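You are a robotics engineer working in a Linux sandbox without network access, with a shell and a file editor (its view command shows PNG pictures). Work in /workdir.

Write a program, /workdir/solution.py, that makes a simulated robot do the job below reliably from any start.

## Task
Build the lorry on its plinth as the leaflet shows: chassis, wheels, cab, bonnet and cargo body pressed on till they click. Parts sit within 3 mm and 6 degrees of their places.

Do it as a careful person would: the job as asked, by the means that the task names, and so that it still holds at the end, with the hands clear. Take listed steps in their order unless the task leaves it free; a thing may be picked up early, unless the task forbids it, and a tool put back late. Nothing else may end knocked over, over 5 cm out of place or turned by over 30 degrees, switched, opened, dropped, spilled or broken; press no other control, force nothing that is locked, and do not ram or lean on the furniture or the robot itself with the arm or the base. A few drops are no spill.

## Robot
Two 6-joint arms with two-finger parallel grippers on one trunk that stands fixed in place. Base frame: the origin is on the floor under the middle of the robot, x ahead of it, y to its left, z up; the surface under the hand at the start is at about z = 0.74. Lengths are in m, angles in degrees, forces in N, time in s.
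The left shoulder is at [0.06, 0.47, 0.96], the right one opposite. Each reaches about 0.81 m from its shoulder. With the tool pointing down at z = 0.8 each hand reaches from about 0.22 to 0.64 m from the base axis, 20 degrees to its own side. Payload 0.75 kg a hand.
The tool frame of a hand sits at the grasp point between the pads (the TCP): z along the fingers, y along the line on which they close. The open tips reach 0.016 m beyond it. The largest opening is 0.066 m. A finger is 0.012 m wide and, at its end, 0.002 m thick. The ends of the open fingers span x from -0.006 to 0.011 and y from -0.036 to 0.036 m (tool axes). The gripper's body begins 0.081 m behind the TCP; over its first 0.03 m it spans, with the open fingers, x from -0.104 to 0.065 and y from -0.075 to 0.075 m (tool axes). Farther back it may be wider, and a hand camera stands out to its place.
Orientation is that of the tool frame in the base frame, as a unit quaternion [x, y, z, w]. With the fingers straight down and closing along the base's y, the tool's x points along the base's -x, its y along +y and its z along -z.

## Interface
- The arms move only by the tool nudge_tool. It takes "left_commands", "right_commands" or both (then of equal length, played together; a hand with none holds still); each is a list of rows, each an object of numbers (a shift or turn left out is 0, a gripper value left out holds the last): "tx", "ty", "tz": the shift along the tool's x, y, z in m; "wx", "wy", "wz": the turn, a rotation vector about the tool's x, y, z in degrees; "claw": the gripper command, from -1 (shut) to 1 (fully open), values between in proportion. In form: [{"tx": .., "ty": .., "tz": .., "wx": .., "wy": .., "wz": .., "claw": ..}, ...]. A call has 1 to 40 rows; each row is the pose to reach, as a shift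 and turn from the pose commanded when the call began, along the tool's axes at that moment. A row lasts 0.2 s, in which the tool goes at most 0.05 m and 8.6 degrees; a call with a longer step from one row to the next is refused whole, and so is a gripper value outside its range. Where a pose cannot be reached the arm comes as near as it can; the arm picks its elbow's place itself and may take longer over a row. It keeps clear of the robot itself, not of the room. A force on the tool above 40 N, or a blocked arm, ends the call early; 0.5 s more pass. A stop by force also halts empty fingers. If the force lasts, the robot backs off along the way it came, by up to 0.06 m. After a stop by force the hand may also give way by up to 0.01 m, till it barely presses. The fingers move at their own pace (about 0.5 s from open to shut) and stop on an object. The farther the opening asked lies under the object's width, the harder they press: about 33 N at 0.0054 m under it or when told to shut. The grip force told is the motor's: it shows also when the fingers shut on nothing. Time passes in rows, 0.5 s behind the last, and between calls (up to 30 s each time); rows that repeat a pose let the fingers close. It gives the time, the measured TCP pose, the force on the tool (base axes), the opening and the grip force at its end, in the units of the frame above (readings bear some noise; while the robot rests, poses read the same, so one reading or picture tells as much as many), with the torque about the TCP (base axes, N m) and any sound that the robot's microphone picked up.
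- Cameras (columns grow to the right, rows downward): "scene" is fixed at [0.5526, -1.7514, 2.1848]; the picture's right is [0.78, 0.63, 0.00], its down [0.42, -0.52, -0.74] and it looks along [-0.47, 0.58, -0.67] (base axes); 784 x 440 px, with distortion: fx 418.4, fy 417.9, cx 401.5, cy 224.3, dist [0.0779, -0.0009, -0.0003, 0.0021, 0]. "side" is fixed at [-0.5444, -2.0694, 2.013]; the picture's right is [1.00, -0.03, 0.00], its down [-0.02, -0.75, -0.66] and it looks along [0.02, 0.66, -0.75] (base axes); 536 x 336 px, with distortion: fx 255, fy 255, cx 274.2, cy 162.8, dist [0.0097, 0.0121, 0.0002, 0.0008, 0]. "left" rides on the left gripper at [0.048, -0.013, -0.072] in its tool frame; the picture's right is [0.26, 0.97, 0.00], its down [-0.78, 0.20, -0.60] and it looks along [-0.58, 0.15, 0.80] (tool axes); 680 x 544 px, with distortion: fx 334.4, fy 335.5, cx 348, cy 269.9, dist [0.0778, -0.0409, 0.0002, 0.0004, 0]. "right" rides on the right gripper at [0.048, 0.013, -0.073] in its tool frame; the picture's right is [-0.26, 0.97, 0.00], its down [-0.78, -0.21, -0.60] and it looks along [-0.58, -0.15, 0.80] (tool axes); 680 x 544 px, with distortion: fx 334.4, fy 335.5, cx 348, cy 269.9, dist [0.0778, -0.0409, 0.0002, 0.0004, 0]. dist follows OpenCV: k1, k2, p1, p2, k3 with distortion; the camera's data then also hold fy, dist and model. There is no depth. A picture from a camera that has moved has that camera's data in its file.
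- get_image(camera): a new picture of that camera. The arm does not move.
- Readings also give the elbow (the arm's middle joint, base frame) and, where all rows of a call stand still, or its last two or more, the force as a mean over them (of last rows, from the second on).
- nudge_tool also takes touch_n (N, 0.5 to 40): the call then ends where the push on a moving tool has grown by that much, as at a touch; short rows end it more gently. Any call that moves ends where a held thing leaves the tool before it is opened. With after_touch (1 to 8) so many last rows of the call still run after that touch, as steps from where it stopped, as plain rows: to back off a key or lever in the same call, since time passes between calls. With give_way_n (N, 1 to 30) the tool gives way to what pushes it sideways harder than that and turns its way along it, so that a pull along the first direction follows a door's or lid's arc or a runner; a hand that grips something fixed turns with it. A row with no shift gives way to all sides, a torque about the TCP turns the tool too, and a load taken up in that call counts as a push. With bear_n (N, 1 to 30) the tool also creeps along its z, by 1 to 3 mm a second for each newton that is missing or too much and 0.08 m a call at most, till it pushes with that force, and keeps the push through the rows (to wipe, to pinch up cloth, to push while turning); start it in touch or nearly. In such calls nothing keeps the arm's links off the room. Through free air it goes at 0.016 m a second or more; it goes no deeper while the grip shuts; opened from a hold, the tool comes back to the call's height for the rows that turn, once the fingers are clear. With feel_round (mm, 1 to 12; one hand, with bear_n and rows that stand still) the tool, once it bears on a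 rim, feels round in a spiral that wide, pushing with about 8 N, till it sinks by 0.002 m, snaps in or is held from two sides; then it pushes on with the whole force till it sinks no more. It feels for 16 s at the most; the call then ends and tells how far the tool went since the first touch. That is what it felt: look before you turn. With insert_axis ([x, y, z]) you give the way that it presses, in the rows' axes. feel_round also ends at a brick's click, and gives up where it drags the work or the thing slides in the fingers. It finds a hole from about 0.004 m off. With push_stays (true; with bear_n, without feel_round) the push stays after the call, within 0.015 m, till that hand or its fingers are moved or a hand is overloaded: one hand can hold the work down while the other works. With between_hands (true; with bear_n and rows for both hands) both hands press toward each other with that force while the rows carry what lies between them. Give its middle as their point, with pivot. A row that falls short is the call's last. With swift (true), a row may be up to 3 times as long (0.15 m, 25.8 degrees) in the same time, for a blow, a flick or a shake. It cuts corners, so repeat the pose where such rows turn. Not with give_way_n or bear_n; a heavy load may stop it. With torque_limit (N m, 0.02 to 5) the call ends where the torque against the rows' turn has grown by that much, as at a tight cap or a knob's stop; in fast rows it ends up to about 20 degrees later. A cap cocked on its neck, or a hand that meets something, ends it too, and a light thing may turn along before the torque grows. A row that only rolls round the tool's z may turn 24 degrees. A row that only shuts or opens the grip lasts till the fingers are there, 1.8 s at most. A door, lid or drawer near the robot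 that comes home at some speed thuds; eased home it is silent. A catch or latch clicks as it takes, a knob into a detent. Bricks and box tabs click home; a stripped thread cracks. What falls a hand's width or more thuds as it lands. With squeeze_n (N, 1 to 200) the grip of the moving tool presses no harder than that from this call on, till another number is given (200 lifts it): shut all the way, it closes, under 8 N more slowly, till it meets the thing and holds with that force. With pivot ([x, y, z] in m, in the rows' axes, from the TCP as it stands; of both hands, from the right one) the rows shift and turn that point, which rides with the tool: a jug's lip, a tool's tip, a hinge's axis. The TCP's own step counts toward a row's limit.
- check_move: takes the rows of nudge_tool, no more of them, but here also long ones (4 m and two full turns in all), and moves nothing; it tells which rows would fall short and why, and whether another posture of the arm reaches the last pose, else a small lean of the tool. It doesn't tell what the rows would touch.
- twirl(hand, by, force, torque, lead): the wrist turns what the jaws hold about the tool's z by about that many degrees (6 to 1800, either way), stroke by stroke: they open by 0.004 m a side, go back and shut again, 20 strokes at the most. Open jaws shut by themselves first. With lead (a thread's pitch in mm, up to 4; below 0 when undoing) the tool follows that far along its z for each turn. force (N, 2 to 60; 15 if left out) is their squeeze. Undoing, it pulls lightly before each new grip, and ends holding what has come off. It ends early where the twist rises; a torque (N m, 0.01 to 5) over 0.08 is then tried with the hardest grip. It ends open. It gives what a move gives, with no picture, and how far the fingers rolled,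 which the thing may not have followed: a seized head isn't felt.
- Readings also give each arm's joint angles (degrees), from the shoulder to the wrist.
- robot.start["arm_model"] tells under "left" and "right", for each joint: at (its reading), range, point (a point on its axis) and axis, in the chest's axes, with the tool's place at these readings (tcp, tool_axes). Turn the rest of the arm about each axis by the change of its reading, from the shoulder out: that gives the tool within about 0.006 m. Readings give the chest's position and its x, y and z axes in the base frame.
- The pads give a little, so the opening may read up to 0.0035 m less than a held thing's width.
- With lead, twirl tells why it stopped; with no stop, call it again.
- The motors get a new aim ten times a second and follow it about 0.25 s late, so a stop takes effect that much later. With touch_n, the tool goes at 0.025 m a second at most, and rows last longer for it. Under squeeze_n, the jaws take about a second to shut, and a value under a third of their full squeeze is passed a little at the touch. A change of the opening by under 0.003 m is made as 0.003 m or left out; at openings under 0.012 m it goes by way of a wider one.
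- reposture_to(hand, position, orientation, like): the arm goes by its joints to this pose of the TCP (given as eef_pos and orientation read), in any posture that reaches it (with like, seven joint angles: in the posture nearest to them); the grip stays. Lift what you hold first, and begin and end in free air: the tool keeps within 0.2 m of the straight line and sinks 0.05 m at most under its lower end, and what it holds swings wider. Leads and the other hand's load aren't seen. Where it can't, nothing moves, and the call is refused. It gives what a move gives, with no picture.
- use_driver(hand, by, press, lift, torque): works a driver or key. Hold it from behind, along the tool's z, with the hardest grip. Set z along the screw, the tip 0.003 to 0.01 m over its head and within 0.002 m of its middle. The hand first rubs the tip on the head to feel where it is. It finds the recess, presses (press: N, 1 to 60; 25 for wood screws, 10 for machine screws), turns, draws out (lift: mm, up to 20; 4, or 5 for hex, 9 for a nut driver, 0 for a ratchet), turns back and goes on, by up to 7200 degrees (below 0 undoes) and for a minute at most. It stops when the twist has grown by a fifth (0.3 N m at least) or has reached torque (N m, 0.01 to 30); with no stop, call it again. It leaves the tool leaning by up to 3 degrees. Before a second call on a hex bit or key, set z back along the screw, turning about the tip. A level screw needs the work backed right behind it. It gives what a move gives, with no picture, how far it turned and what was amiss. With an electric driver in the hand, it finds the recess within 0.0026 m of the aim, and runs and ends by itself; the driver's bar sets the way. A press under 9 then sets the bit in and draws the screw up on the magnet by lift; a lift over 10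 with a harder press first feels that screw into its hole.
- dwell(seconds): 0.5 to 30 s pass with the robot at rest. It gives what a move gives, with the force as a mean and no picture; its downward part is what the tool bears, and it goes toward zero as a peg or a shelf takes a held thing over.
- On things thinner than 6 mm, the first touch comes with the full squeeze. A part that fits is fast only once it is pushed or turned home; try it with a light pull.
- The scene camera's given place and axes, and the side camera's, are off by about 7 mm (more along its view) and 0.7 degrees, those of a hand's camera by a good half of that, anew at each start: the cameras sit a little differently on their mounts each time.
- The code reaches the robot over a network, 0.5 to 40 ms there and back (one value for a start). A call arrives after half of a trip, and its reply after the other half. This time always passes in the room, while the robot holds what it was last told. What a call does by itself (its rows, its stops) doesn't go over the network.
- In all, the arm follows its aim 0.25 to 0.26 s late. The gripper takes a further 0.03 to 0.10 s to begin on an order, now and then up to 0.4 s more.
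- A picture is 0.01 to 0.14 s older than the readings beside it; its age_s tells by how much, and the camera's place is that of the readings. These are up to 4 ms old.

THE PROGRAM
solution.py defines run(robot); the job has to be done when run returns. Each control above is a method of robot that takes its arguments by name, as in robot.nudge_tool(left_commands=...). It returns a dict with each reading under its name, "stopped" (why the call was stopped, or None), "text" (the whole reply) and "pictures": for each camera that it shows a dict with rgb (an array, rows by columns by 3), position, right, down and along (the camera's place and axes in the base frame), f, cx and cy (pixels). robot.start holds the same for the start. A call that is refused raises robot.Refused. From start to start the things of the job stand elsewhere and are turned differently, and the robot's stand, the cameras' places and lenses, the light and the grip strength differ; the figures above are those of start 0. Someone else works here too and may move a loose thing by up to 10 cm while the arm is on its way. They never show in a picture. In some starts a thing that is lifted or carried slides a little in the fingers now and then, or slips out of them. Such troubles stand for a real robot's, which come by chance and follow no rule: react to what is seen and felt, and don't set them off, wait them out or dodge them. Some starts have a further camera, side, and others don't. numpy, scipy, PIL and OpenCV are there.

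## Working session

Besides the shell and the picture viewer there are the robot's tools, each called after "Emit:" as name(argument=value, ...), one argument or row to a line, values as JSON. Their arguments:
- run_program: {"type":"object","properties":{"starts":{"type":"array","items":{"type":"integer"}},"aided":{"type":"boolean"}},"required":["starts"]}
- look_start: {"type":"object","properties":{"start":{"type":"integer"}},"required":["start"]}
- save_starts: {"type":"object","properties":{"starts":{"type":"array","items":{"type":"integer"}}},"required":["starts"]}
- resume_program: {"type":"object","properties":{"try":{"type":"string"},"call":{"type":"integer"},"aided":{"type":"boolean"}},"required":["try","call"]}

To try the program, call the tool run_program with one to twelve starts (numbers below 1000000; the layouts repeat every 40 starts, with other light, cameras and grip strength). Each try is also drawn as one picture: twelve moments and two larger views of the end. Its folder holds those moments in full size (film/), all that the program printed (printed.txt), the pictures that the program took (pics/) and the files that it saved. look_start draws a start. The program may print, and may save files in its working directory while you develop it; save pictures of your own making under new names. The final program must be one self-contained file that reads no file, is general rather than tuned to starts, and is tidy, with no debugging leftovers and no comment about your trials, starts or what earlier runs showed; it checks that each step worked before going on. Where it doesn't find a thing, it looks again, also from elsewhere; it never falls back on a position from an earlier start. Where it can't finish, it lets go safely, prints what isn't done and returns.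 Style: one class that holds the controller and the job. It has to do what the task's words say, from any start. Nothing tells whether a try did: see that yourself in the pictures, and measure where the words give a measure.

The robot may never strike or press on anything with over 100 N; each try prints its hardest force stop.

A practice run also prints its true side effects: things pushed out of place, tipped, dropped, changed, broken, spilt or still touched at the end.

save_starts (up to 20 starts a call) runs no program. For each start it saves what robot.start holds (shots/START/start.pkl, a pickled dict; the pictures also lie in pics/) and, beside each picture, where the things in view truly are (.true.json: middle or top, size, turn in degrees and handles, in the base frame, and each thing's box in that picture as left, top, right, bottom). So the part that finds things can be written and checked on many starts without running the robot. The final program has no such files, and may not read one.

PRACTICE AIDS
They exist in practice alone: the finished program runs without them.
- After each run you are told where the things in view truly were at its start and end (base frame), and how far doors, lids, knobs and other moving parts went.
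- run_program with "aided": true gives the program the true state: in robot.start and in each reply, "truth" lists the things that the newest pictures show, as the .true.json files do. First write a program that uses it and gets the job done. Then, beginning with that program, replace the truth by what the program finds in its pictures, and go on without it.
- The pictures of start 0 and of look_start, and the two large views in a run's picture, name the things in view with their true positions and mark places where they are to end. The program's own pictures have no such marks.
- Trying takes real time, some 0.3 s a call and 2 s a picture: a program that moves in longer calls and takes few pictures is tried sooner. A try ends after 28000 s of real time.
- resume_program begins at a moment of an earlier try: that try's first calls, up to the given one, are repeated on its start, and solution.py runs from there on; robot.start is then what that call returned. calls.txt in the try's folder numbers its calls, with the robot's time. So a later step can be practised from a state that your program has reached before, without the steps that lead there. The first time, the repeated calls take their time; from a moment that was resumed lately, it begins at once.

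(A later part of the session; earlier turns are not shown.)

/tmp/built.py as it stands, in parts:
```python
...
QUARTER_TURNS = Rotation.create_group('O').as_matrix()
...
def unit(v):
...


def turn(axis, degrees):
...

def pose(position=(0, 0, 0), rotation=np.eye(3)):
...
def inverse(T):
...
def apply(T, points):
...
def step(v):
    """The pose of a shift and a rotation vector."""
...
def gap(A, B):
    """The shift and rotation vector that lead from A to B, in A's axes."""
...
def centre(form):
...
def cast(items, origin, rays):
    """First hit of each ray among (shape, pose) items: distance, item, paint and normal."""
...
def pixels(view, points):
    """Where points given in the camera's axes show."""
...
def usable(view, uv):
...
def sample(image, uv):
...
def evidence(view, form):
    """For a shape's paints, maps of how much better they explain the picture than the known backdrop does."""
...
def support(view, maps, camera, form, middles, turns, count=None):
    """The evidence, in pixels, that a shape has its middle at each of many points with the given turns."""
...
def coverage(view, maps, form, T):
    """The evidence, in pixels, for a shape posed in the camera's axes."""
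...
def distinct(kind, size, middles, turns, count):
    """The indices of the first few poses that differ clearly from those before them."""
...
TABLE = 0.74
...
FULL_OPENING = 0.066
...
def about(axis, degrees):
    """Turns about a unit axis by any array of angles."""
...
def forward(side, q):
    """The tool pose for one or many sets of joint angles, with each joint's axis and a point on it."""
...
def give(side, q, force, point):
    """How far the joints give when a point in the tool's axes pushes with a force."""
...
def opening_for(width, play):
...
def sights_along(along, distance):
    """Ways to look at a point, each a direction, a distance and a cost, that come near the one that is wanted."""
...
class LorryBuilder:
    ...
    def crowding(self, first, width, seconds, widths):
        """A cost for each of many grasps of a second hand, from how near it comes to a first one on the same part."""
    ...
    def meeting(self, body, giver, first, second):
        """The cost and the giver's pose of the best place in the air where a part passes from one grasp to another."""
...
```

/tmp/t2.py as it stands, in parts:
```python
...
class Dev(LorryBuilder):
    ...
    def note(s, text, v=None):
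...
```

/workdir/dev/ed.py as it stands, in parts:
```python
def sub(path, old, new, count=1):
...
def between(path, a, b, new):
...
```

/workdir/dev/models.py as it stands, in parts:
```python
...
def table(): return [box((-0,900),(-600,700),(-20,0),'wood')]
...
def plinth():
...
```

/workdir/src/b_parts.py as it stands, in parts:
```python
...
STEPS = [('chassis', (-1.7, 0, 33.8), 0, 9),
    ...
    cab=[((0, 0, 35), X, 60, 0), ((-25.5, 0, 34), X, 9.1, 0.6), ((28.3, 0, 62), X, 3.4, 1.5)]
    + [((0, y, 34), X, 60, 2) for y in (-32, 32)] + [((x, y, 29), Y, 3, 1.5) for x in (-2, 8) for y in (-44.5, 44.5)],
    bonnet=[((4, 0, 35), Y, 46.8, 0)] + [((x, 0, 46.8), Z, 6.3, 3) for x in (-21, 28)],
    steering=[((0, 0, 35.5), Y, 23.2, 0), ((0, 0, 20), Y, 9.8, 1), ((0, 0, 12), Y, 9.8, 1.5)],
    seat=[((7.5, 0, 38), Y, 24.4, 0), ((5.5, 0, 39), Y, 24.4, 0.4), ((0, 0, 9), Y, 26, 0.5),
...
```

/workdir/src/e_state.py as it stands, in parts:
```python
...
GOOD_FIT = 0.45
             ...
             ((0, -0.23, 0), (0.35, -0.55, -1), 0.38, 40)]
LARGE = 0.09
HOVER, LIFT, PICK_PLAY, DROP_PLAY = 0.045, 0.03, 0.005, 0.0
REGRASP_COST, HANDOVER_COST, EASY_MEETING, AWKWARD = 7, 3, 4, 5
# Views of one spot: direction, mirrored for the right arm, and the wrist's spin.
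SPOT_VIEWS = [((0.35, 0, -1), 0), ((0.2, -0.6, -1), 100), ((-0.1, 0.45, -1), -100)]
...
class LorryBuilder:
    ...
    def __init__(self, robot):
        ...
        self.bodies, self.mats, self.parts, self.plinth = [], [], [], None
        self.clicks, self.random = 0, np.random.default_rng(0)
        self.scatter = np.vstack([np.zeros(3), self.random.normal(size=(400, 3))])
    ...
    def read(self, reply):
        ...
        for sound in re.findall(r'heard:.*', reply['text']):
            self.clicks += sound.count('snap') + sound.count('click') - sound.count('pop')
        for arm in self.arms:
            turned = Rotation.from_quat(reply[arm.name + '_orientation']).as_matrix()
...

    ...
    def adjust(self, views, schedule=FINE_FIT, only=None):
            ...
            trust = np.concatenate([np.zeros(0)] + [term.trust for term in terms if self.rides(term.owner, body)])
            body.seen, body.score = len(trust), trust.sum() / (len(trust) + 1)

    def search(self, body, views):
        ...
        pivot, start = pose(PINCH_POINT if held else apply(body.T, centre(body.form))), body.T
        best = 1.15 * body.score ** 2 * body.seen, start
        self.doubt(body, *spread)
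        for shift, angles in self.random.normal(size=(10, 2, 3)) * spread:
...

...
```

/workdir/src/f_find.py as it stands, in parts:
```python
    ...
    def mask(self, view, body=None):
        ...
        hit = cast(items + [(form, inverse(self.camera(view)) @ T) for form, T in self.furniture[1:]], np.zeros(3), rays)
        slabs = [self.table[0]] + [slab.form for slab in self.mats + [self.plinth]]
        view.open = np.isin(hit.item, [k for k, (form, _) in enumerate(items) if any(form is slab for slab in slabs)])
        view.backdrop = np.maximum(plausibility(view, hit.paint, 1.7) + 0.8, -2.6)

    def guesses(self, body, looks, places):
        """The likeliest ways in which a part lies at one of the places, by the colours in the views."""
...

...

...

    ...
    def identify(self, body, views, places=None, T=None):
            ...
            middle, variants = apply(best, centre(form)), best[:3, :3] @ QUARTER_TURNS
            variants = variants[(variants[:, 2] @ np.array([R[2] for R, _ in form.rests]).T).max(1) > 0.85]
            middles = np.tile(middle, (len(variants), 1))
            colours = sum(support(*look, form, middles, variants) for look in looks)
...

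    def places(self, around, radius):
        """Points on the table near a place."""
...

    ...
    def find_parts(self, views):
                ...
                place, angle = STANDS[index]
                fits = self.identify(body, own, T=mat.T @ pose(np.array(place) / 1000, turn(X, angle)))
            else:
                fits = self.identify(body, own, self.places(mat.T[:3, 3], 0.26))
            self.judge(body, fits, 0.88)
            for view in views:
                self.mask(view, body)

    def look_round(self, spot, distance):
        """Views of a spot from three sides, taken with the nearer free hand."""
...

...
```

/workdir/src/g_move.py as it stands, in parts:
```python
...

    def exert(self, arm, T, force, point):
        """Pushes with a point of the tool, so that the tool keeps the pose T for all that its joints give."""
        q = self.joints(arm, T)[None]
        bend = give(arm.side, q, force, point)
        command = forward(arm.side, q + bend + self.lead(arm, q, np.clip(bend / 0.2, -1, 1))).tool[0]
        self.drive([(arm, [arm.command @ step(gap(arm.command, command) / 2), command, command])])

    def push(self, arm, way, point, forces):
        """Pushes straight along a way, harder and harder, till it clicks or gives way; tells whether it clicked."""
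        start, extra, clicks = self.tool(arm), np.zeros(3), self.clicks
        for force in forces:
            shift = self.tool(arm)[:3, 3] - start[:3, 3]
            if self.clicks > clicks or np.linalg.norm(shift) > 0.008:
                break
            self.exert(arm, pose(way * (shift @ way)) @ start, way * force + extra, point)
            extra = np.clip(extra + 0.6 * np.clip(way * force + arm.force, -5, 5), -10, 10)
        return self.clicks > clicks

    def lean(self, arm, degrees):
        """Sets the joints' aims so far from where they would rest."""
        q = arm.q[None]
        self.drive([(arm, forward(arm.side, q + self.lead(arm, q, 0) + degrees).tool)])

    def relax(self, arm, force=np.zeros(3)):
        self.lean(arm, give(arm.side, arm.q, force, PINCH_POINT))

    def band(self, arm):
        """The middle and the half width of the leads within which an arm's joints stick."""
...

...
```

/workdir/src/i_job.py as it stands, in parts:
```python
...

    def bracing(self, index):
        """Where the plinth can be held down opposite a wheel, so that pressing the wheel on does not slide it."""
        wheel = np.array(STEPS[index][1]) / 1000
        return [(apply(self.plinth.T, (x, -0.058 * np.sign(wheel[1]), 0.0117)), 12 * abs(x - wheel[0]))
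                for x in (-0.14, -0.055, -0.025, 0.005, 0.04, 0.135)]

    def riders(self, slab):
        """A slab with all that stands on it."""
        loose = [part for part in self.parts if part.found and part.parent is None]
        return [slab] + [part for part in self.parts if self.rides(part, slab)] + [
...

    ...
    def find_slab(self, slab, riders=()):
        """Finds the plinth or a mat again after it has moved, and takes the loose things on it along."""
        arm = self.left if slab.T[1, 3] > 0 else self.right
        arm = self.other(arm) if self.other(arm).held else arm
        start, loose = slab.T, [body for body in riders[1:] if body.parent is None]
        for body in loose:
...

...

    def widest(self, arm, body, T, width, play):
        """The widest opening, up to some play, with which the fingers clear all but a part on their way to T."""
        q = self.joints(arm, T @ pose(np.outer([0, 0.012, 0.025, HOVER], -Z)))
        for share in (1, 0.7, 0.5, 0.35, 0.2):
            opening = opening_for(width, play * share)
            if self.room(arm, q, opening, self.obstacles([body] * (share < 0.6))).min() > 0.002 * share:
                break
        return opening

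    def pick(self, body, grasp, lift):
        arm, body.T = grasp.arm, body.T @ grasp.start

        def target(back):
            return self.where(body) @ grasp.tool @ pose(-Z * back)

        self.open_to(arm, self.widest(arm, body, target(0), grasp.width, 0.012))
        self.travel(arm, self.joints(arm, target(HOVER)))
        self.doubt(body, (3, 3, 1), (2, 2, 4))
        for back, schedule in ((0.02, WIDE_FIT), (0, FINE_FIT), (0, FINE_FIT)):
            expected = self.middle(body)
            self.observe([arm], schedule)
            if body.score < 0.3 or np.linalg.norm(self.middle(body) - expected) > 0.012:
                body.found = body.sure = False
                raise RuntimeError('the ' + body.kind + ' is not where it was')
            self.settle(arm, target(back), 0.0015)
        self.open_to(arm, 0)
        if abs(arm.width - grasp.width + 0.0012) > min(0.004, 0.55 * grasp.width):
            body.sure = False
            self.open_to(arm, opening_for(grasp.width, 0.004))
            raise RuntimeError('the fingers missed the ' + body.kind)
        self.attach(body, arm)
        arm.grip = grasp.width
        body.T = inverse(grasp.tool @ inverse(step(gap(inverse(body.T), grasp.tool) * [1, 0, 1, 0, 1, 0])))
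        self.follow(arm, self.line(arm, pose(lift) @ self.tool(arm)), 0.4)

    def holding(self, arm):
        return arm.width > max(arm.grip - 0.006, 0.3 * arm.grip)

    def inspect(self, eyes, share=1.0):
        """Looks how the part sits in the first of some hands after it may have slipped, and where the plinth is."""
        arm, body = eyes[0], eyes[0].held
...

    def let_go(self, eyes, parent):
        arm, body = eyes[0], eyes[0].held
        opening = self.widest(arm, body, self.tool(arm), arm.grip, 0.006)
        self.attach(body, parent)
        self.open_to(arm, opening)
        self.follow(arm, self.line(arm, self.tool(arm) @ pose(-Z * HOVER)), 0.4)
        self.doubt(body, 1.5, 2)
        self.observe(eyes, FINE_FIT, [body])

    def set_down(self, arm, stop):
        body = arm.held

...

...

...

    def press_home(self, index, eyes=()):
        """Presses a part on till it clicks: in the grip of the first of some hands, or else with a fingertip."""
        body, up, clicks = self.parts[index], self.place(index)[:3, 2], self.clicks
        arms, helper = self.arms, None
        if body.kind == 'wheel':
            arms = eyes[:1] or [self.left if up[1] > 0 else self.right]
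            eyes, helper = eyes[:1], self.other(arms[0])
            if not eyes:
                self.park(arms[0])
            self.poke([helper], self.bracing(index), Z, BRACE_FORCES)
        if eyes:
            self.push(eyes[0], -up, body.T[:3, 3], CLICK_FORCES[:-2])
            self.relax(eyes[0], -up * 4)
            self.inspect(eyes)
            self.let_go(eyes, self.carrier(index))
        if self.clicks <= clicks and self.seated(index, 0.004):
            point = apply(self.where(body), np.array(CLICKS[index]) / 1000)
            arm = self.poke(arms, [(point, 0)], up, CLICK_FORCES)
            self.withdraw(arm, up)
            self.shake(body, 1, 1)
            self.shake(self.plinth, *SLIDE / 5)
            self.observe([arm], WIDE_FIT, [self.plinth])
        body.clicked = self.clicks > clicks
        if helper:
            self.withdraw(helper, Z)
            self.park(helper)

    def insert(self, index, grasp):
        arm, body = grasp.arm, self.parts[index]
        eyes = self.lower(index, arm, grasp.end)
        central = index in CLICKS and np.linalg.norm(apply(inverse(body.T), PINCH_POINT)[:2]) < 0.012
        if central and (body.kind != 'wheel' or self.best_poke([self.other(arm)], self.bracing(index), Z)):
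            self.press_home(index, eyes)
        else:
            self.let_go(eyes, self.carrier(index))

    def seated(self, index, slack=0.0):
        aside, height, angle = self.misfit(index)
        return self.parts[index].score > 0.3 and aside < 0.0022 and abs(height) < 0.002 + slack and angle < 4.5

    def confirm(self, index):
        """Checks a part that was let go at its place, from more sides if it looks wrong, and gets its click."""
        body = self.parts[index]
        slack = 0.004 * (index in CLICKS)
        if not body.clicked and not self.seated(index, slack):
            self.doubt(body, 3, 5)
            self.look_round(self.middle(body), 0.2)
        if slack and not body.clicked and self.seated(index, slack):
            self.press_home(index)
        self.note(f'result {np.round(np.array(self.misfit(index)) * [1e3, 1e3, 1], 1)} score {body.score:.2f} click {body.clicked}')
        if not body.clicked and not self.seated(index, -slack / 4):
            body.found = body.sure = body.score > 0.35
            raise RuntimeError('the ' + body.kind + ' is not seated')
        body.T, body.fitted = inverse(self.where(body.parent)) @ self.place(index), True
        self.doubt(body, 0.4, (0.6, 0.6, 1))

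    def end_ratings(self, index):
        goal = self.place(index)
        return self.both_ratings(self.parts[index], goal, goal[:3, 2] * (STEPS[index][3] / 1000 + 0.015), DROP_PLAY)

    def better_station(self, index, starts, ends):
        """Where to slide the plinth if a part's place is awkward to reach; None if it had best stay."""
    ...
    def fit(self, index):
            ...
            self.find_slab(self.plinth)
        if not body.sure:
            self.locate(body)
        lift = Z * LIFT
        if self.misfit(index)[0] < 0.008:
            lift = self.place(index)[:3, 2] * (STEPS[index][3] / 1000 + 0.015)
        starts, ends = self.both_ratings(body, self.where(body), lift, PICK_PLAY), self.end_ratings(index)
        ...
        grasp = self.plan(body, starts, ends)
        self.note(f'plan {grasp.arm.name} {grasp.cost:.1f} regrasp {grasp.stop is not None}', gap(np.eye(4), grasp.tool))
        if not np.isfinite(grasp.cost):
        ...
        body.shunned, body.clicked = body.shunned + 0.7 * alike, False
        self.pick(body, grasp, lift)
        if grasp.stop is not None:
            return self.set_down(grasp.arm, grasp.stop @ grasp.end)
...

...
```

```bash
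cd /workdir; cat > /tmp/e1.py <<'E'
from ed import *
sub('b_parts.py', """for x in (-2, 8) for y in (-44.5, 44.5)],
""", """for x in (-2, 8) for y in (-44.5, 44.5)]
    + [((x, y, 18), Z, 35.9, 2.5) for x in (-11, -3) for y in (-45, 45)],
""")
# ---- state
sub('e_state.py', "self.clicks, self.random = 0,", "self.snaps, self.pops, self.random = 0, 0,")
sub('e_state.py', """            self.clicks += sound.count('snap') + sound.count('click') - sound.count('pop')
""", """            self.snaps += sound.count('snap') + sound.count('click')
            self.pops += sound.count('pop')
""")
sub('e_state.py', """            body.seen, body.score = len(trust), trust.sum() / (len(trust) + 1)
""", """            kept = 0 if only else max(1 - len(trust) / 100, 0)
            body.seen, body.score = len(trust), kept * body.score + (1 - kept) * trust.sum() / (len(trust) + 1)
""")
sub('e_state.py', """        best = 1.15 * body.score ** 2 * body.seen, start
""", """        best = 1.15 * max(body.score, 0.38 * (spread is SLIDE)) ** 2 * body.seen, start
""")
# ---- moving
between('g_move.py', "    def exert(", "    def lean(", '''    def exert(self, arm, T, force, point):
        """Pushes with a point of the tool, so that the tool keeps the pose T for all that its joints give."""
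        q = self.joints(arm, T)[None]
        bend = give(arm.side, q, force, point)
        command = forward(arm.side, q + bend + self.lead(arm, q, np.clip(bend / 0.2, -1, 1))).tool[0]
        self.drive([(arm, [arm.command @ step(gap(arm.command, command) / 2), command, command])])

    def push(self, arm, way, point, forces):
        """Pushes along a way, harder and harder, till it clicks or gives way; level pushes slant down, never up."""
        start, extra, sounds = self.tool(arm), np.zeros(3), self.snaps + self.pops
        slanted = way - Z * 0.25 * (1 + way[2])
        for force in forces:
            shift = self.tool(arm)[:3, 3] - start[:3, 3]
            if self.snaps + self.pops > sounds or np.linalg.norm(shift) > 0.008:
                break
            self.exert(arm, pose(way * (shift @ way)) @ start, slanted * force + extra, point)
            extra = np.clip(extra + 0.6 * np.clip(slanted * force + arm.force, -5, 5), -10, (10, 10, -10 * way[2]))

''')
between('g_move.py', "    def lean(", "    def band(", '''    def lean(self, arm, degrees):
        """Sets the joints' aims so far from where they would rest."""
        q = arm.q[None]
        way = gap(arm.command, forward(arm.side, q + self.lead(arm, q, 0) + degrees).tool[0])
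        shares = np.linspace(0, 1, int(np.linalg.norm(way[:3]) / 0.012) + 2)[1:]
        self.drive([(arm, [arm.command @ step(way * share) for share in shares])])

''')
# ---- finding
between('f_find.py', "    def guesses(", "    def places(", '''    def guesses(self, body, looks, places, askew):
        """The likeliest ways in which a part lies at one of the places, flat or askew on top of other things."""
        form, random, count = body.form, np.random.default_rng(0), 12000 * (1 + askew)
        turns, heights = map(np.array, zip(*form.rests))
        leans = int(form.size < LARGE and not askew)

        def poses(g):
            """Rows of x, y, yaw, rest, whether it leans on a slab's edge, height and two tilts, as middles and turns."""
            rest, arm = g[:, 3].astype(int), 0.3 * form.size * g[:, 4:5]
            levels = np.array([self.ground(g[:, :2] + arm * way) for way in ((0, 1), (0, -1), (-1, 0), (1, 0))])
            tilts = (levels[::2] - levels[1::2]).T * 2 / form.size + g[:, 6:]
            turned = Rotation.from_rotvec(np.c_[tilts, np.zeros(len(g))]).as_matrix() @ about(Z, g[:, 2]) @ turns[rest]
            return np.c_[g[:, :2], levels.mean(0) + heights[rest] + np.abs(g[:, 5])], turned

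        points = np.c_[places, self.ground(places) + 0.012 + 0.03 * askew]
        hints = [sample(cv2.blur(maps.max(0), (5, 5)), pixels(view, apply(inverse(camera), points))[:, None] / 2)
                 for view, maps, camera in looks]
        odds = np.mean(hints, 0).ravel() ** 2 + 1e-4
        spread = np.r_[form.size, form.size, 110, 0, 0, askew * np.array([0.08, 1.5, 1.5])]
        g = np.c_[places[random.choice(len(places), count, p=odds / odds.sum())], random.uniform(0, 360, count),
                  random.integers(0, len(turns), count), random.integers(0, 1 + leans, count),
                  random.normal(size=(count, 3)) * askew * [0.05, 0.2, 0.2]]
        for detail, keep, jitter in SIFTINGS[:2] * askew + SIFTINGS + [(150, 5 + 3 * leans, 0)]:
            middles, turned = poses(g)
            merits = sum(support(*look, form, middles, turned, detail) for look in looks) * (1 + 0.12 * (g[:, 3] == 0))
            order = np.argsort(-merits)
            g = g[order[distinct(body.kind, form.size, middles[order], turned[order], keep)]]
            if jitter:
                g = np.vstack([g, np.c_[g[:, :4], leans - g[:, 4], g[:, 5:]]]
                              + [g + random.normal(size=g.shape) * spread * jitter for _ in range(30)])
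        return [pose(middle, R) @ pose(-centre(form)) for middle, R in zip(*poses(g))]

    def rate(self, body, looks, T, askew):
        """Fits a part from a guessed pose, and rates the result by its colours and edges."""
        body.parent, body.T, body.found, large = None, T, True, body.form.size > LARGE
        self.doubt(body, *(((6, 6, 0.1), (0.05, 0.05, 6)) if large and not askew else ((4, 4, 2 + 2 * askew), (5, 5, 8))))
        self.adjust([look[0] for look in looks], WIDE_FIT if large or askew else FINE_FIT, only=body)
        colours = sum(coverage(view, maps, body.form, inverse(camera) @ body.T) for view, maps, camera in looks) / 12
        rating = max(colours, 0) * min(body.score / 0.55, 1) + (body.score - 0.3) * body.seen
        return Record(rating=rating * (1 + 0.02 * body.T[2, 2] - 0.05 * askew), colours=colours, score=body.score,
                      seen=body.seen, T=body.T)

    def identify(self, body, views, places=None, poses=(), askew=False):
        """Finds how a part lies, at one of the places or near some poses; returns the ratings of all distinct ways."""
        form, looks = body.form, [(view, evidence(view, body.form), self.camera(view)) for view in views]
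        fits = [self.rate(body, looks, T, askew) for T in poses]
        for loosely in range(1 + askew) if places is not None else ():
            fits += [self.rate(body, looks, T, loosely) for T in self.guesses(body, looks, places, loosely)]
        if places is not None:
            best = max(fits, key=lambda fit: fit.rating).T
            middle, variants = apply(best, centre(form)), best[:3, :3] @ QUARTER_TURNS
            variants = variants[(variants[:, 2] @ np.array([R[2] for R, _ in form.rests]).T).max(1) > 0.85]
            colours = sum(support(*look, form, np.tile(middle, (len(variants), 1)), variants) for look in looks)
            likely = [k for k in np.argsort(-colours) if colours[k] > 0.6 * colours.max() or variants[k, 2, 2] > 0.85]
            turns = np.concatenate([[best[:3, :3]], variants[likely]])
            for k in distinct(body.kind, form.size, np.zeros((len(turns), 3)), turns, 8)[1:]:
                fits.append(self.rate(body, looks, pose(middle, turns[k]) @ pose(-centre(form)), askew))
        fits.sort(key=lambda fit: -fit.rating)
        poses = np.array([fit.T @ pose(centre(form)) for fit in fits])
        body.T, body.score, body.seen = fits[0].T, fits[0].score, fits[0].seen
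        self.doubt(body, (2, 2, 1.5), (3, 3, 4))
        return [fits[k] for k in distinct(body.kind, form.size, poses[:, :3, 3], poses[:, :3, :3], 4)]

''')
sub('f_find.py', """            variants = variants[(variants[:, 2] @ np.array([R[2] for R, _ in form.rests]).T).max(1) > 0.85]
""", """            restful = (variants[:, 2] @ np.array([R[2] for R, _ in form.rests]).T).max(1)
            variants = variants[restful >= min(0.85, restful.max() - 0.1)]
""")
sub('f_find.py', "self.identify(body, own, T=mat.T @ pose(np.array(place) / 1000, turn(X, angle)))", "self.identify(body, own, poses=[mat.T @ pose(np.array(place) / 1000, turn(X, angle))])")
sub('f_find.py', """            self.judge(body, fits, 0.88)
""", """            self.judge(body, fits, 0.88)
            body.sure &= body.kind != 'drum' or body.T[2, 2] > 0.9
""")
sub('f_find.py', """        slabs = [self.table[0]] + [slab.form for slab in self.mats + [self.plinth]]
        view.open = np.isin(hit.item, [k for k, (form, _) in enumerate(items) if any(form is slab for slab in slabs)])
""", """        grounds = [form is self.table[0] or owner in self.arms... ]
""") if 0 else None
between('f_find.py', "        slabs = [self.table[0]] + [slab.form", "        view.backdrop", '''        fixed = [self.table[0]] + [body.form for body in self.mats + [self.plinth]]
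        view.open = np.isin(hit.item, [k for k, ((form, _), owner) in enumerate(zip(items, owners))
                                       if any(form is other for other in fixed) or getattr(owner, 'fitted', False)])
''')
between('f_find.py', "    def look_round(", None, '''    def free_arm(self, spot):
        """The nearer empty hand, opened, with the other one out of its way."""
        arm = self.left if spot[1] > 0 else self.right
        arm = self.other(arm) if arm.held else arm
        self.park(self.other(arm))
        self.open_to(arm, FULL_OPENING)
        return arm

    def look_round(self, spot, distance):
        """Views of a spot from three sides."""
        arm, views = self.free_arm(spot), []
        for along, turned in SPOT_VIEWS:
            if self.face(arm, spot, sights_along(np.array(along) * [1, arm.side, 1], distance), turned):
                views += self.observe([arm], WIDE_FIT)
                self.mask(views[-1])
        return views or self.fail('no place to look from')

    def check_ends(self, body, views):
        """Turns a drum's pose end for end unless its dark hole shows in the bottom rather than in the top."""
        arm, votes, circle = self.free_arm(self.middle(body)), 0, about(Z, np.arange(0, 360, 30)) @ X
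        sights = [way for sign in (1, -1) for way in sights_along(sign * 0.9 * body.T[:3, 2] - Z, 0.15)]
        if abs(body.T[2, 2]) < 0.8 and self.face(arm, self.middle(body), sights):
            views = views + self.observe([arm])
        for view in views:
            T = inverse(self.camera(view)) @ body.T
            for level, sign in ((0, 1), (body.form.high[2], -1)):
                points = apply(T, np.vstack([circle * 0.002, circle * 0.007]) + Z * level)
                facing, uv = sign * unit(points[0]) @ T[:3, 2], pixels(view, points)
                free = cast(self.scene(view)[0], np.zeros(3), unit(points)).t > np.linalg.norm(points, axis=1) - 0.002
                if facing > 0.25 and free.all() and usable(view, uv).all():
                    middle, rim = np.median(sample(view.tones, uv)[:, 0].reshape(2, -1), 1)
                    votes += sign * facing * (rim - middle - 0.12)
        self.note(f'ends {votes:.2f}')
        if votes < 0:
            body.T = body.T @ pose(Z * body.form.high[2], turn(X, 180))

    def locate(self, body):
        """Looks for a part where it was last, then all over the table, and makes sure of it from close by."""
        self.attach(body, None)
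        last = np.r_[self.middle(body)[:2], TABLE + 0.02]
        for spot, radius in [(last, 0.14)] + [(slab.T[:3, 3], 0.28) for slab in self.mats + [self.plinth]]:
            if not body.found:
                views = self.look_round(spot, 0.2 + 0.7 * radius)
                self.judge(body, self.identify(body, views, self.places(spot, radius), [body.T], True), 0)
            if body.found:
                spot, body.hidden = self.middle(body), True
                try:
                    views = self.look_round(spot, 0.13 + 0.6 * body.form.size)
                finally:
                    body.hidden = False
                self.judge(body, self.identify(body, views, self.places(spot, 0.02), [body.T], True), np.inf)
            if body.sure:
                return self.check_ends(body, views) if body.kind == 'drum' else None
        self.fail('the ' + body.kind + ' is nowhere to be seen')
''')
sub('e_state.py', "LARGE = 0.09\n", """LARGE = 0.09
# Rounds of a search by colours: how many points of a part count, how many poses are kept and how far they are varied.
SIFTINGS = [(30, 120, 0.12), (60, 60, 0.06), (60, 30, 0.03), (150, 16, 0.015), (150, 12, 0.008)]
""")
# ---- job
between('i_job.py', "    def bracing(", "    def riders(", '''    def bracing(self, index):
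        """Where the chassis, or else the plinth, can be held down so that a wheel's push shifts neither."""
        wheel = np.array(STEPS[index][1]) / 1000
        spots = [(apply(self.where(self.parts[0]), (x, 0, 0.024)), x, 0) for x in (-0.118, -0.065, 0.028, 0.08, 0.104)]
        spots += [(apply(self.plinth.T, (x, -0.058 * np.sign(wheel[1]), 0.0117)), x, 2.5)
                  for x in (-0.14, -0.055, -0.025, 0.005, 0.04, 0.135)]
        return [(point, cost + 12 * abs(x - wheel[0])) for point, x, cost in spots]

''')
sub('i_job.py', """        arm = self.left if slab.T[1, 3] > 0 else self.right
        arm = self.other(arm) if self.other(arm).held else arm
        start, loose = slab.T,""", """        arm, start, loose = self.free_arm(slab.T[:3, 3]), slab.T,""")
between('i_job.py', "    def widest(", "    def holding(", '''    def widest(self, arm, body, T, width, play):
        """The widest opening, up to some play, with which the fingers clear all but a part on their way to T."""
        q, others = self.joints(arm, T @ pose(np.outer([0, 0.012, 0.025, HOVER], -Z))), self.limbs(self.other(arm))
        for share in (1, 0.7, 0.5, 0.35, 0.2):
            opening = opening_for(width, play * share)
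            if self.room(arm, q, opening, self.obstacles([body] * (share < 0.6)) + others).min() > 0.002 * share:
                break
        return opening

    def seize(self, body, grasp):
        """Closes a hand on a part that lies somewhere or that the other hand holds out."""
        arm, body.T, giver = grasp.arm, body.T @ grasp.start, self.other(grasp.arm)
        sink = Z * 0.001 * (np.ptp(np.vstack(body.form.corners) @ body.T[2, :3]) < 0.008 and not giver.held)

        def target(back):
            return pose(-sink) @ self.where(body) @ grasp.tool @ pose(-Z * back)

        self.open_to(arm, self.widest(arm, body, pose(sink) @ target(0), grasp.width, 0.012))
        self.travel(arm, self.joints(arm, target(HOVER)))
        if giver.held:
            self.fade(arm, 60)
            self.observe([giver, arm], WIDEST_FIT)
        else:
            self.doubt(body, (3, 3, 1), (2, 2, 4))
        for back, schedule in ((0.02, WIDE_FIT), (0, FINE_FIT), (0, FINE_FIT)):
            expected, body.score = self.middle(body), 0.35
            self.observe([arm] + [giver] * bool(giver.held), schedule)
            if body.score < 0.27 or np.linalg.norm(self.middle(body) - expected) > 0.012:
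                body.found = body.sure = bool(giver.held)
                self.fail('the ' + body.kind + ' is not where it was')
            self.settle(arm, target(back), 0.0015)
        self.open_to(arm, 0)
        if abs(arm.width - grasp.width + 0.0012) > min(0.004, 0.55 * grasp.width):
            body.sure = False
            self.open_to(arm, opening_for(grasp.width, 0.004))
            self.fail('the fingers missed the ' + body.kind)
        self.attach(body, arm)
        arm.grip = grasp.width
        body.T = inverse(grasp.tool @ inverse(step(gap(inverse(body.T), grasp.tool) * [1, 0, 1, 0, 1, 0])))

    def release(self, arm, body):
        self.open_to(arm, self.widest(arm, body, self.tool(arm), arm.grip, 0.006))
        self.follow(arm, self.line(arm, self.tool(arm) @ pose(-Z * HOVER)), 0.4)

    def hand_over(self, body, grasp):
        """Passes a part to the other hand, which takes it by the given grasp."""
        giver = self.other(grasp.arm)
        cost, T = self.meeting(body, giver, inverse(body.T), grasp.start @ grasp.tool)
        self.travel(giver, self.joints(giver, T) if np.isfinite(cost) else self.fail('the hands cannot meet'))
        self.inspect([giver])
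        second = (grasp.start @ grasp.tool)[None]
        if np.isinf(self.crowding(inverse(body.T), giver.grip - 0.002, second, np.array([grasp.width - 0.002]))):
            self.fail('the ' + body.kind + ' sits badly in the fingers')
        self.seize(body, grasp)
        self.doubt(body, 1, 2)
        self.release(giver, body)
        self.inspect([grasp.arm, giver])
        self.park(giver)

''')
between('i_job.py', "    def let_go(", "    def set_down(", '''    def let_go(self, eyes, parent):
        body = eyes[0].held
        self.attach(body, parent)
        self.release(eyes[0], body)
        self.doubt(body, 1.5, 2)
        self.observe(eyes, FINE_FIT, [body])

''')
between('i_job.py', "    def press_home(", "    def insert(", '''    def press_home(self, index, eyes=()):
        """Presses a part on till it clicks: in the grip of the first of some hands, or else with a fingertip."""
        body, up = self.parts[index], self.place(index)[:3, 2]
        arms, helper = self.arms, None
        if body.kind == 'wheel':
            arms = eyes[:1] or [self.left if up[1] > 0 else self.right]
            eyes, helper = eyes[:1], self.other(arms[0])
            if not eyes:
                self.park(arms[0])
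            self.poke([helper], self.bracing(index), Z, BRACE_FORCES)
        snaps = self.snaps
        if eyes:
            self.push(eyes[0], -up, body.T[:3, 3], CLICK_FORCES[:-2])
            self.relax(eyes[0], -up * 4)
            self.inspect(eyes)
            self.let_go(eyes, self.carrier(index))
        else:
            point = apply(self.where(body), np.array(CLICKS[index]) / 1000)
            arm = self.poke(arms, [(point, 0)], up, CLICK_FORCES)
            self.withdraw(arm, up)
            self.shake(body, 1, 1)
            self.shake(self.plinth, *SLIDE / 5)
            self.observe([arm], WIDE_FIT, [self.plinth])
        body.clicked |= self.snaps > snaps
        if helper:
            self.withdraw(helper, Z)
            self.park(helper)

    def press_again(self):
        """Presses clicked parts on again, the chassis and the newest first, while one is known to have sprung off."""
        clicked = [index for index in sorted(CLICKS) if self.parts[index].clicked]
        for index in clicked[:1] + clicked[:0:-1]:
            if self.snaps - self.pops < len(clicked):
                self.note(f'again {index}')
                self.persist(lambda: self.press_home(index), lambda: self.snaps - self.pops >= len(clicked), 1)
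        self.pops = self.snaps - len(clicked)

''')
between('i_job.py', "    def seated(", "    def end_ratings(", '''    def seated(self, index, slack=0.0):
        aside, height, angle = self.misfit(index)
        return self.parts[index].score > 0.25 and aside < 0.0022 and abs(height) < 0.002 + slack and angle < 4.5

    def confirm(self, index):
        """Checks a part that was let go at its place, from more sides if it looks wrong, and gets its click."""
        body, slack = self.parts[index], 0.004 * (index in CLICKS)
        for attempt in range(3):
            self.press_again()
            if not body.clicked and not self.seated(index, slack):
                if self.plinth.score < GOOD_FIT:
                    self.find_slab(self.plinth)
                self.doubt(body, 3, 5)
                self.look_round(self.middle(body), 0.2)
            if attempt == 2 or not slack or body.clicked or not self.seated(index, slack):
                break
            self.press_home(index)
        self.note(f'result {np.round(np.array(self.misfit(index)) * [1e3, 1e3, 1], 1)} score {body.score:.2f} click {body.clicked}')
        if not body.clicked and not self.seated(index, -slack / 4):
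            body.found = body.sure = body.score > 0.35
            self.fail('the ' + body.kind + ' is not seated')
        body.T, body.fitted = inverse(self.where(body.parent)) @ self.place(index), True
        self.doubt(body, 0.4, (0.6, 0.6, 1))

''')
sub('i_job.py', """        if not body.sure:
            self.locate(body)
        lift""", """        if not body.sure:
            self.locate(body)
        if body.parent is self.carrier(index) and (body.clicked or body.goes < 2 and self.seated(index, 0.004)):
            return self.confirm(index)
        lift""") if 0 else None
sub('i_job.py', """        self.pick(body, grasp, lift)
""", """        self.seize(body, grasp)
        self.follow(grasp.arm, self.line(grasp.arm, pose(lift) @ self.tool(grasp.arm)), 0.4)
        while grasp.onward:
            grasp = grasp.onward
            self.hand_over(body, grasp)
""")
sub('i_job.py', "regrasp {grasp.stop is not None}'", "regrasp {grasp.stop is not None} hands {bool(grasp.onward) + bool(grasp.onward and grasp.onward.onward)}'")
E
dev/py /tmp/e1.py; grep -n 'clicks' src/*.py dev/*.py | grep -v '^dev/t_\|^dev/bak' | cut -c1-150; cat dev/fake.py | head -60
```

```text
src/g_move.py:103:        """Pushes along a way, harder and harder, till it clicks or gives way; level pushes slant down, never up."""
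src/i_job.py:285:        """Presses a part on till it clicks: in the grip of the first of some hands, or else with a fingertip."""
dev/dry.py:17:    def ps(*a): b.clicks+=1
"""kinematic stand-in for the robot: checks rows, no pictures"""
import pickle,numpy as np
class Fake:
    def __init__(s,g,start):
        s.g=g; s.start=pickle.load(open(f'/workdir/shots/{start%40}/start.pkl','rb')); s.r={k:v for k,v in s.start.items() if k!='pictures'}; s.t=0; s.calls=0
        s.cmd={h:g['pose'](s.r[h+'_eef_pos'],g['Rotation'].from_quat(s.r[h+'_orientation']).as_matrix()) for h in('left','right')}
    def put(s,h,T):
        g=s.g; s.cmd[h]=T; side=1 if h=='left' else -1; q=g['joints_for'](side,T)
        if np.abs(g['gap'](g['forward'](side,q).tool,T)).max()>1e-3 or q[4]<2: print('  FAKE: unreachable',h,q.round())
        q=q-np.array([0,-.78,0,0,0,0])+np.array([0,.575,.2,.2,.2,0])*g['gravity_load'](side,q); T=g['forward'](side,q).tool
        s.r[h+'_joint angles']=np.insert(q+g['JOINT_ZERO'],2,0); s.r[h+'_eef_pos']=list(T[:3,3]); s.r[h+'_orientation']=list(g['Rotation'].from_matrix(T[:3,:3]).as_quat())
    def dwell(s,seconds): return s.reply()
    def reply(s): s.calls+=1; return dict(s.r,stopped=None,text='',time=s.t)
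    def reposture_to(s,hand,position,orientation,like=None):
        s.put(hand,s.g['pose'](position,s.g['Rotation'].from_quat(orientation).as_matrix())); s.t+=3; return s.reply()
    def nudge_tool(s,left_commands=None,right_commands=None,**o):
        g=s.g
        for h,rows in (('left',left_commands),('right',right_commands)):
            if not rows: continue
            assert len(rows)<=40; T0=P=s.cmd[h]
            for r in rows:
                T=T0@g['step'](np.r_[[r[k] for k in('tx','ty','tz')],np.radians([r[k] for k in('wx','wy','wz')])]); v=g['gap'](P,T); P=T
                assert np.linalg.norm(v[:3])<=0.05 and np.degrees(np.linalg.norm(v[3:]))<=8.6,v
                s.put(h,T); s.r[h+'_gripper_width']=max((r['claw']+1)*0.033,getattr(s,'held',{}).get(h,0))
            n=len(rows)
        s.t+=n*.2+.5; return s.reply()
```

```bash
cd /workdir; ls; wc -l src/*.py; cat dev/dry.py; cat dev/mk.sh; cat dev/t_job.py
```

```text
__pycache__
dev
pics
runs
shots
solution.py
src
start0
   175 src/a_geo.py
   152 src/b_parts.py
   156 src/c_see.py
   175 src/d_arm.py
   295 src/e_state.py
   243 src/f_find.py
   268 src/g_move.py
   198 src/h_plan.py
   485 src/i_job.py
  2147 total
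"""dry run of the job code on the kinematic fake (no vision): python3 dev/dry.py start..."""
exec(open('/workdir/dev/replay.py').read()); exec(open('/workdir/dev/harness.py').read())
from fake import Fake
os.chdir('/tmp')
for s in map(int,sys.argv[1:]):
    a=state(s); f=Fake(globals(),s); f.Refused=KeyError; f.held={}; t0=time.time()
    b=Dev(f); b.write=b.robot.log=(lambda t:None if t.startswith('  #') or any(w in t for w in(': before',': crept','  creep',': result','shoved')) else print(t[:150],flush=True))
    for k in('bodies','mats','plinth','parts','covariance','table','furniture'): setattr(b,k,getattr(a,k))
    for x,y in zip(b.arms,a.arms): x.calibration=y.calibration; b.park(x)
    for p in b.bodies: p.sure=True; p.score=0.6
    b.observe=lambda *a,**k:None; b.survey=lambda:None; b.find_parts=lambda v:None
    pick,let_go,push,creep=b.pick,b.let_go,b.push,b.creep
    def pk(body,g,l): f.held[g.arm.name]=g.width-.001; return pick(body,g,l)
    def lg(eyes,*a): f.held[eyes[0].name]=0; return let_go(eyes,*a)
    def cr(arm,T,*a): creep(arm,T,*a); b.settle(arm,T,1e-4)
    b.creep=cr; b.find_slab=lambda *a:None
    def ps(*a): b.clicks+=1
    def loc(body): body.sure=body.found=True
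    b.pick,b.let_go,b.push,b.locate=pk,lg,ps,loc; b.seated=lambda *a:True
    b.build(); print('START',s,'cpu %.0f'%(time.time()-t0),'sim %.0f'%f.t,'calls',f.calls)
#!/bin/sh
# builds solution.py = src + harness + given test
cat /workdir/dev/harness.py "$1" > /tmp/t2.py && python3 /workdir/dev/build.py /tmp/t2.py && python3 -m py_compile /workdir/solution.py
def run(robot):
    b = Dev(robot)
    try:
        b.build()
    except Exception:
        b.write(traceback.format_exc()); print(traceback.format_exc()[-300:])
    b.finish()
```

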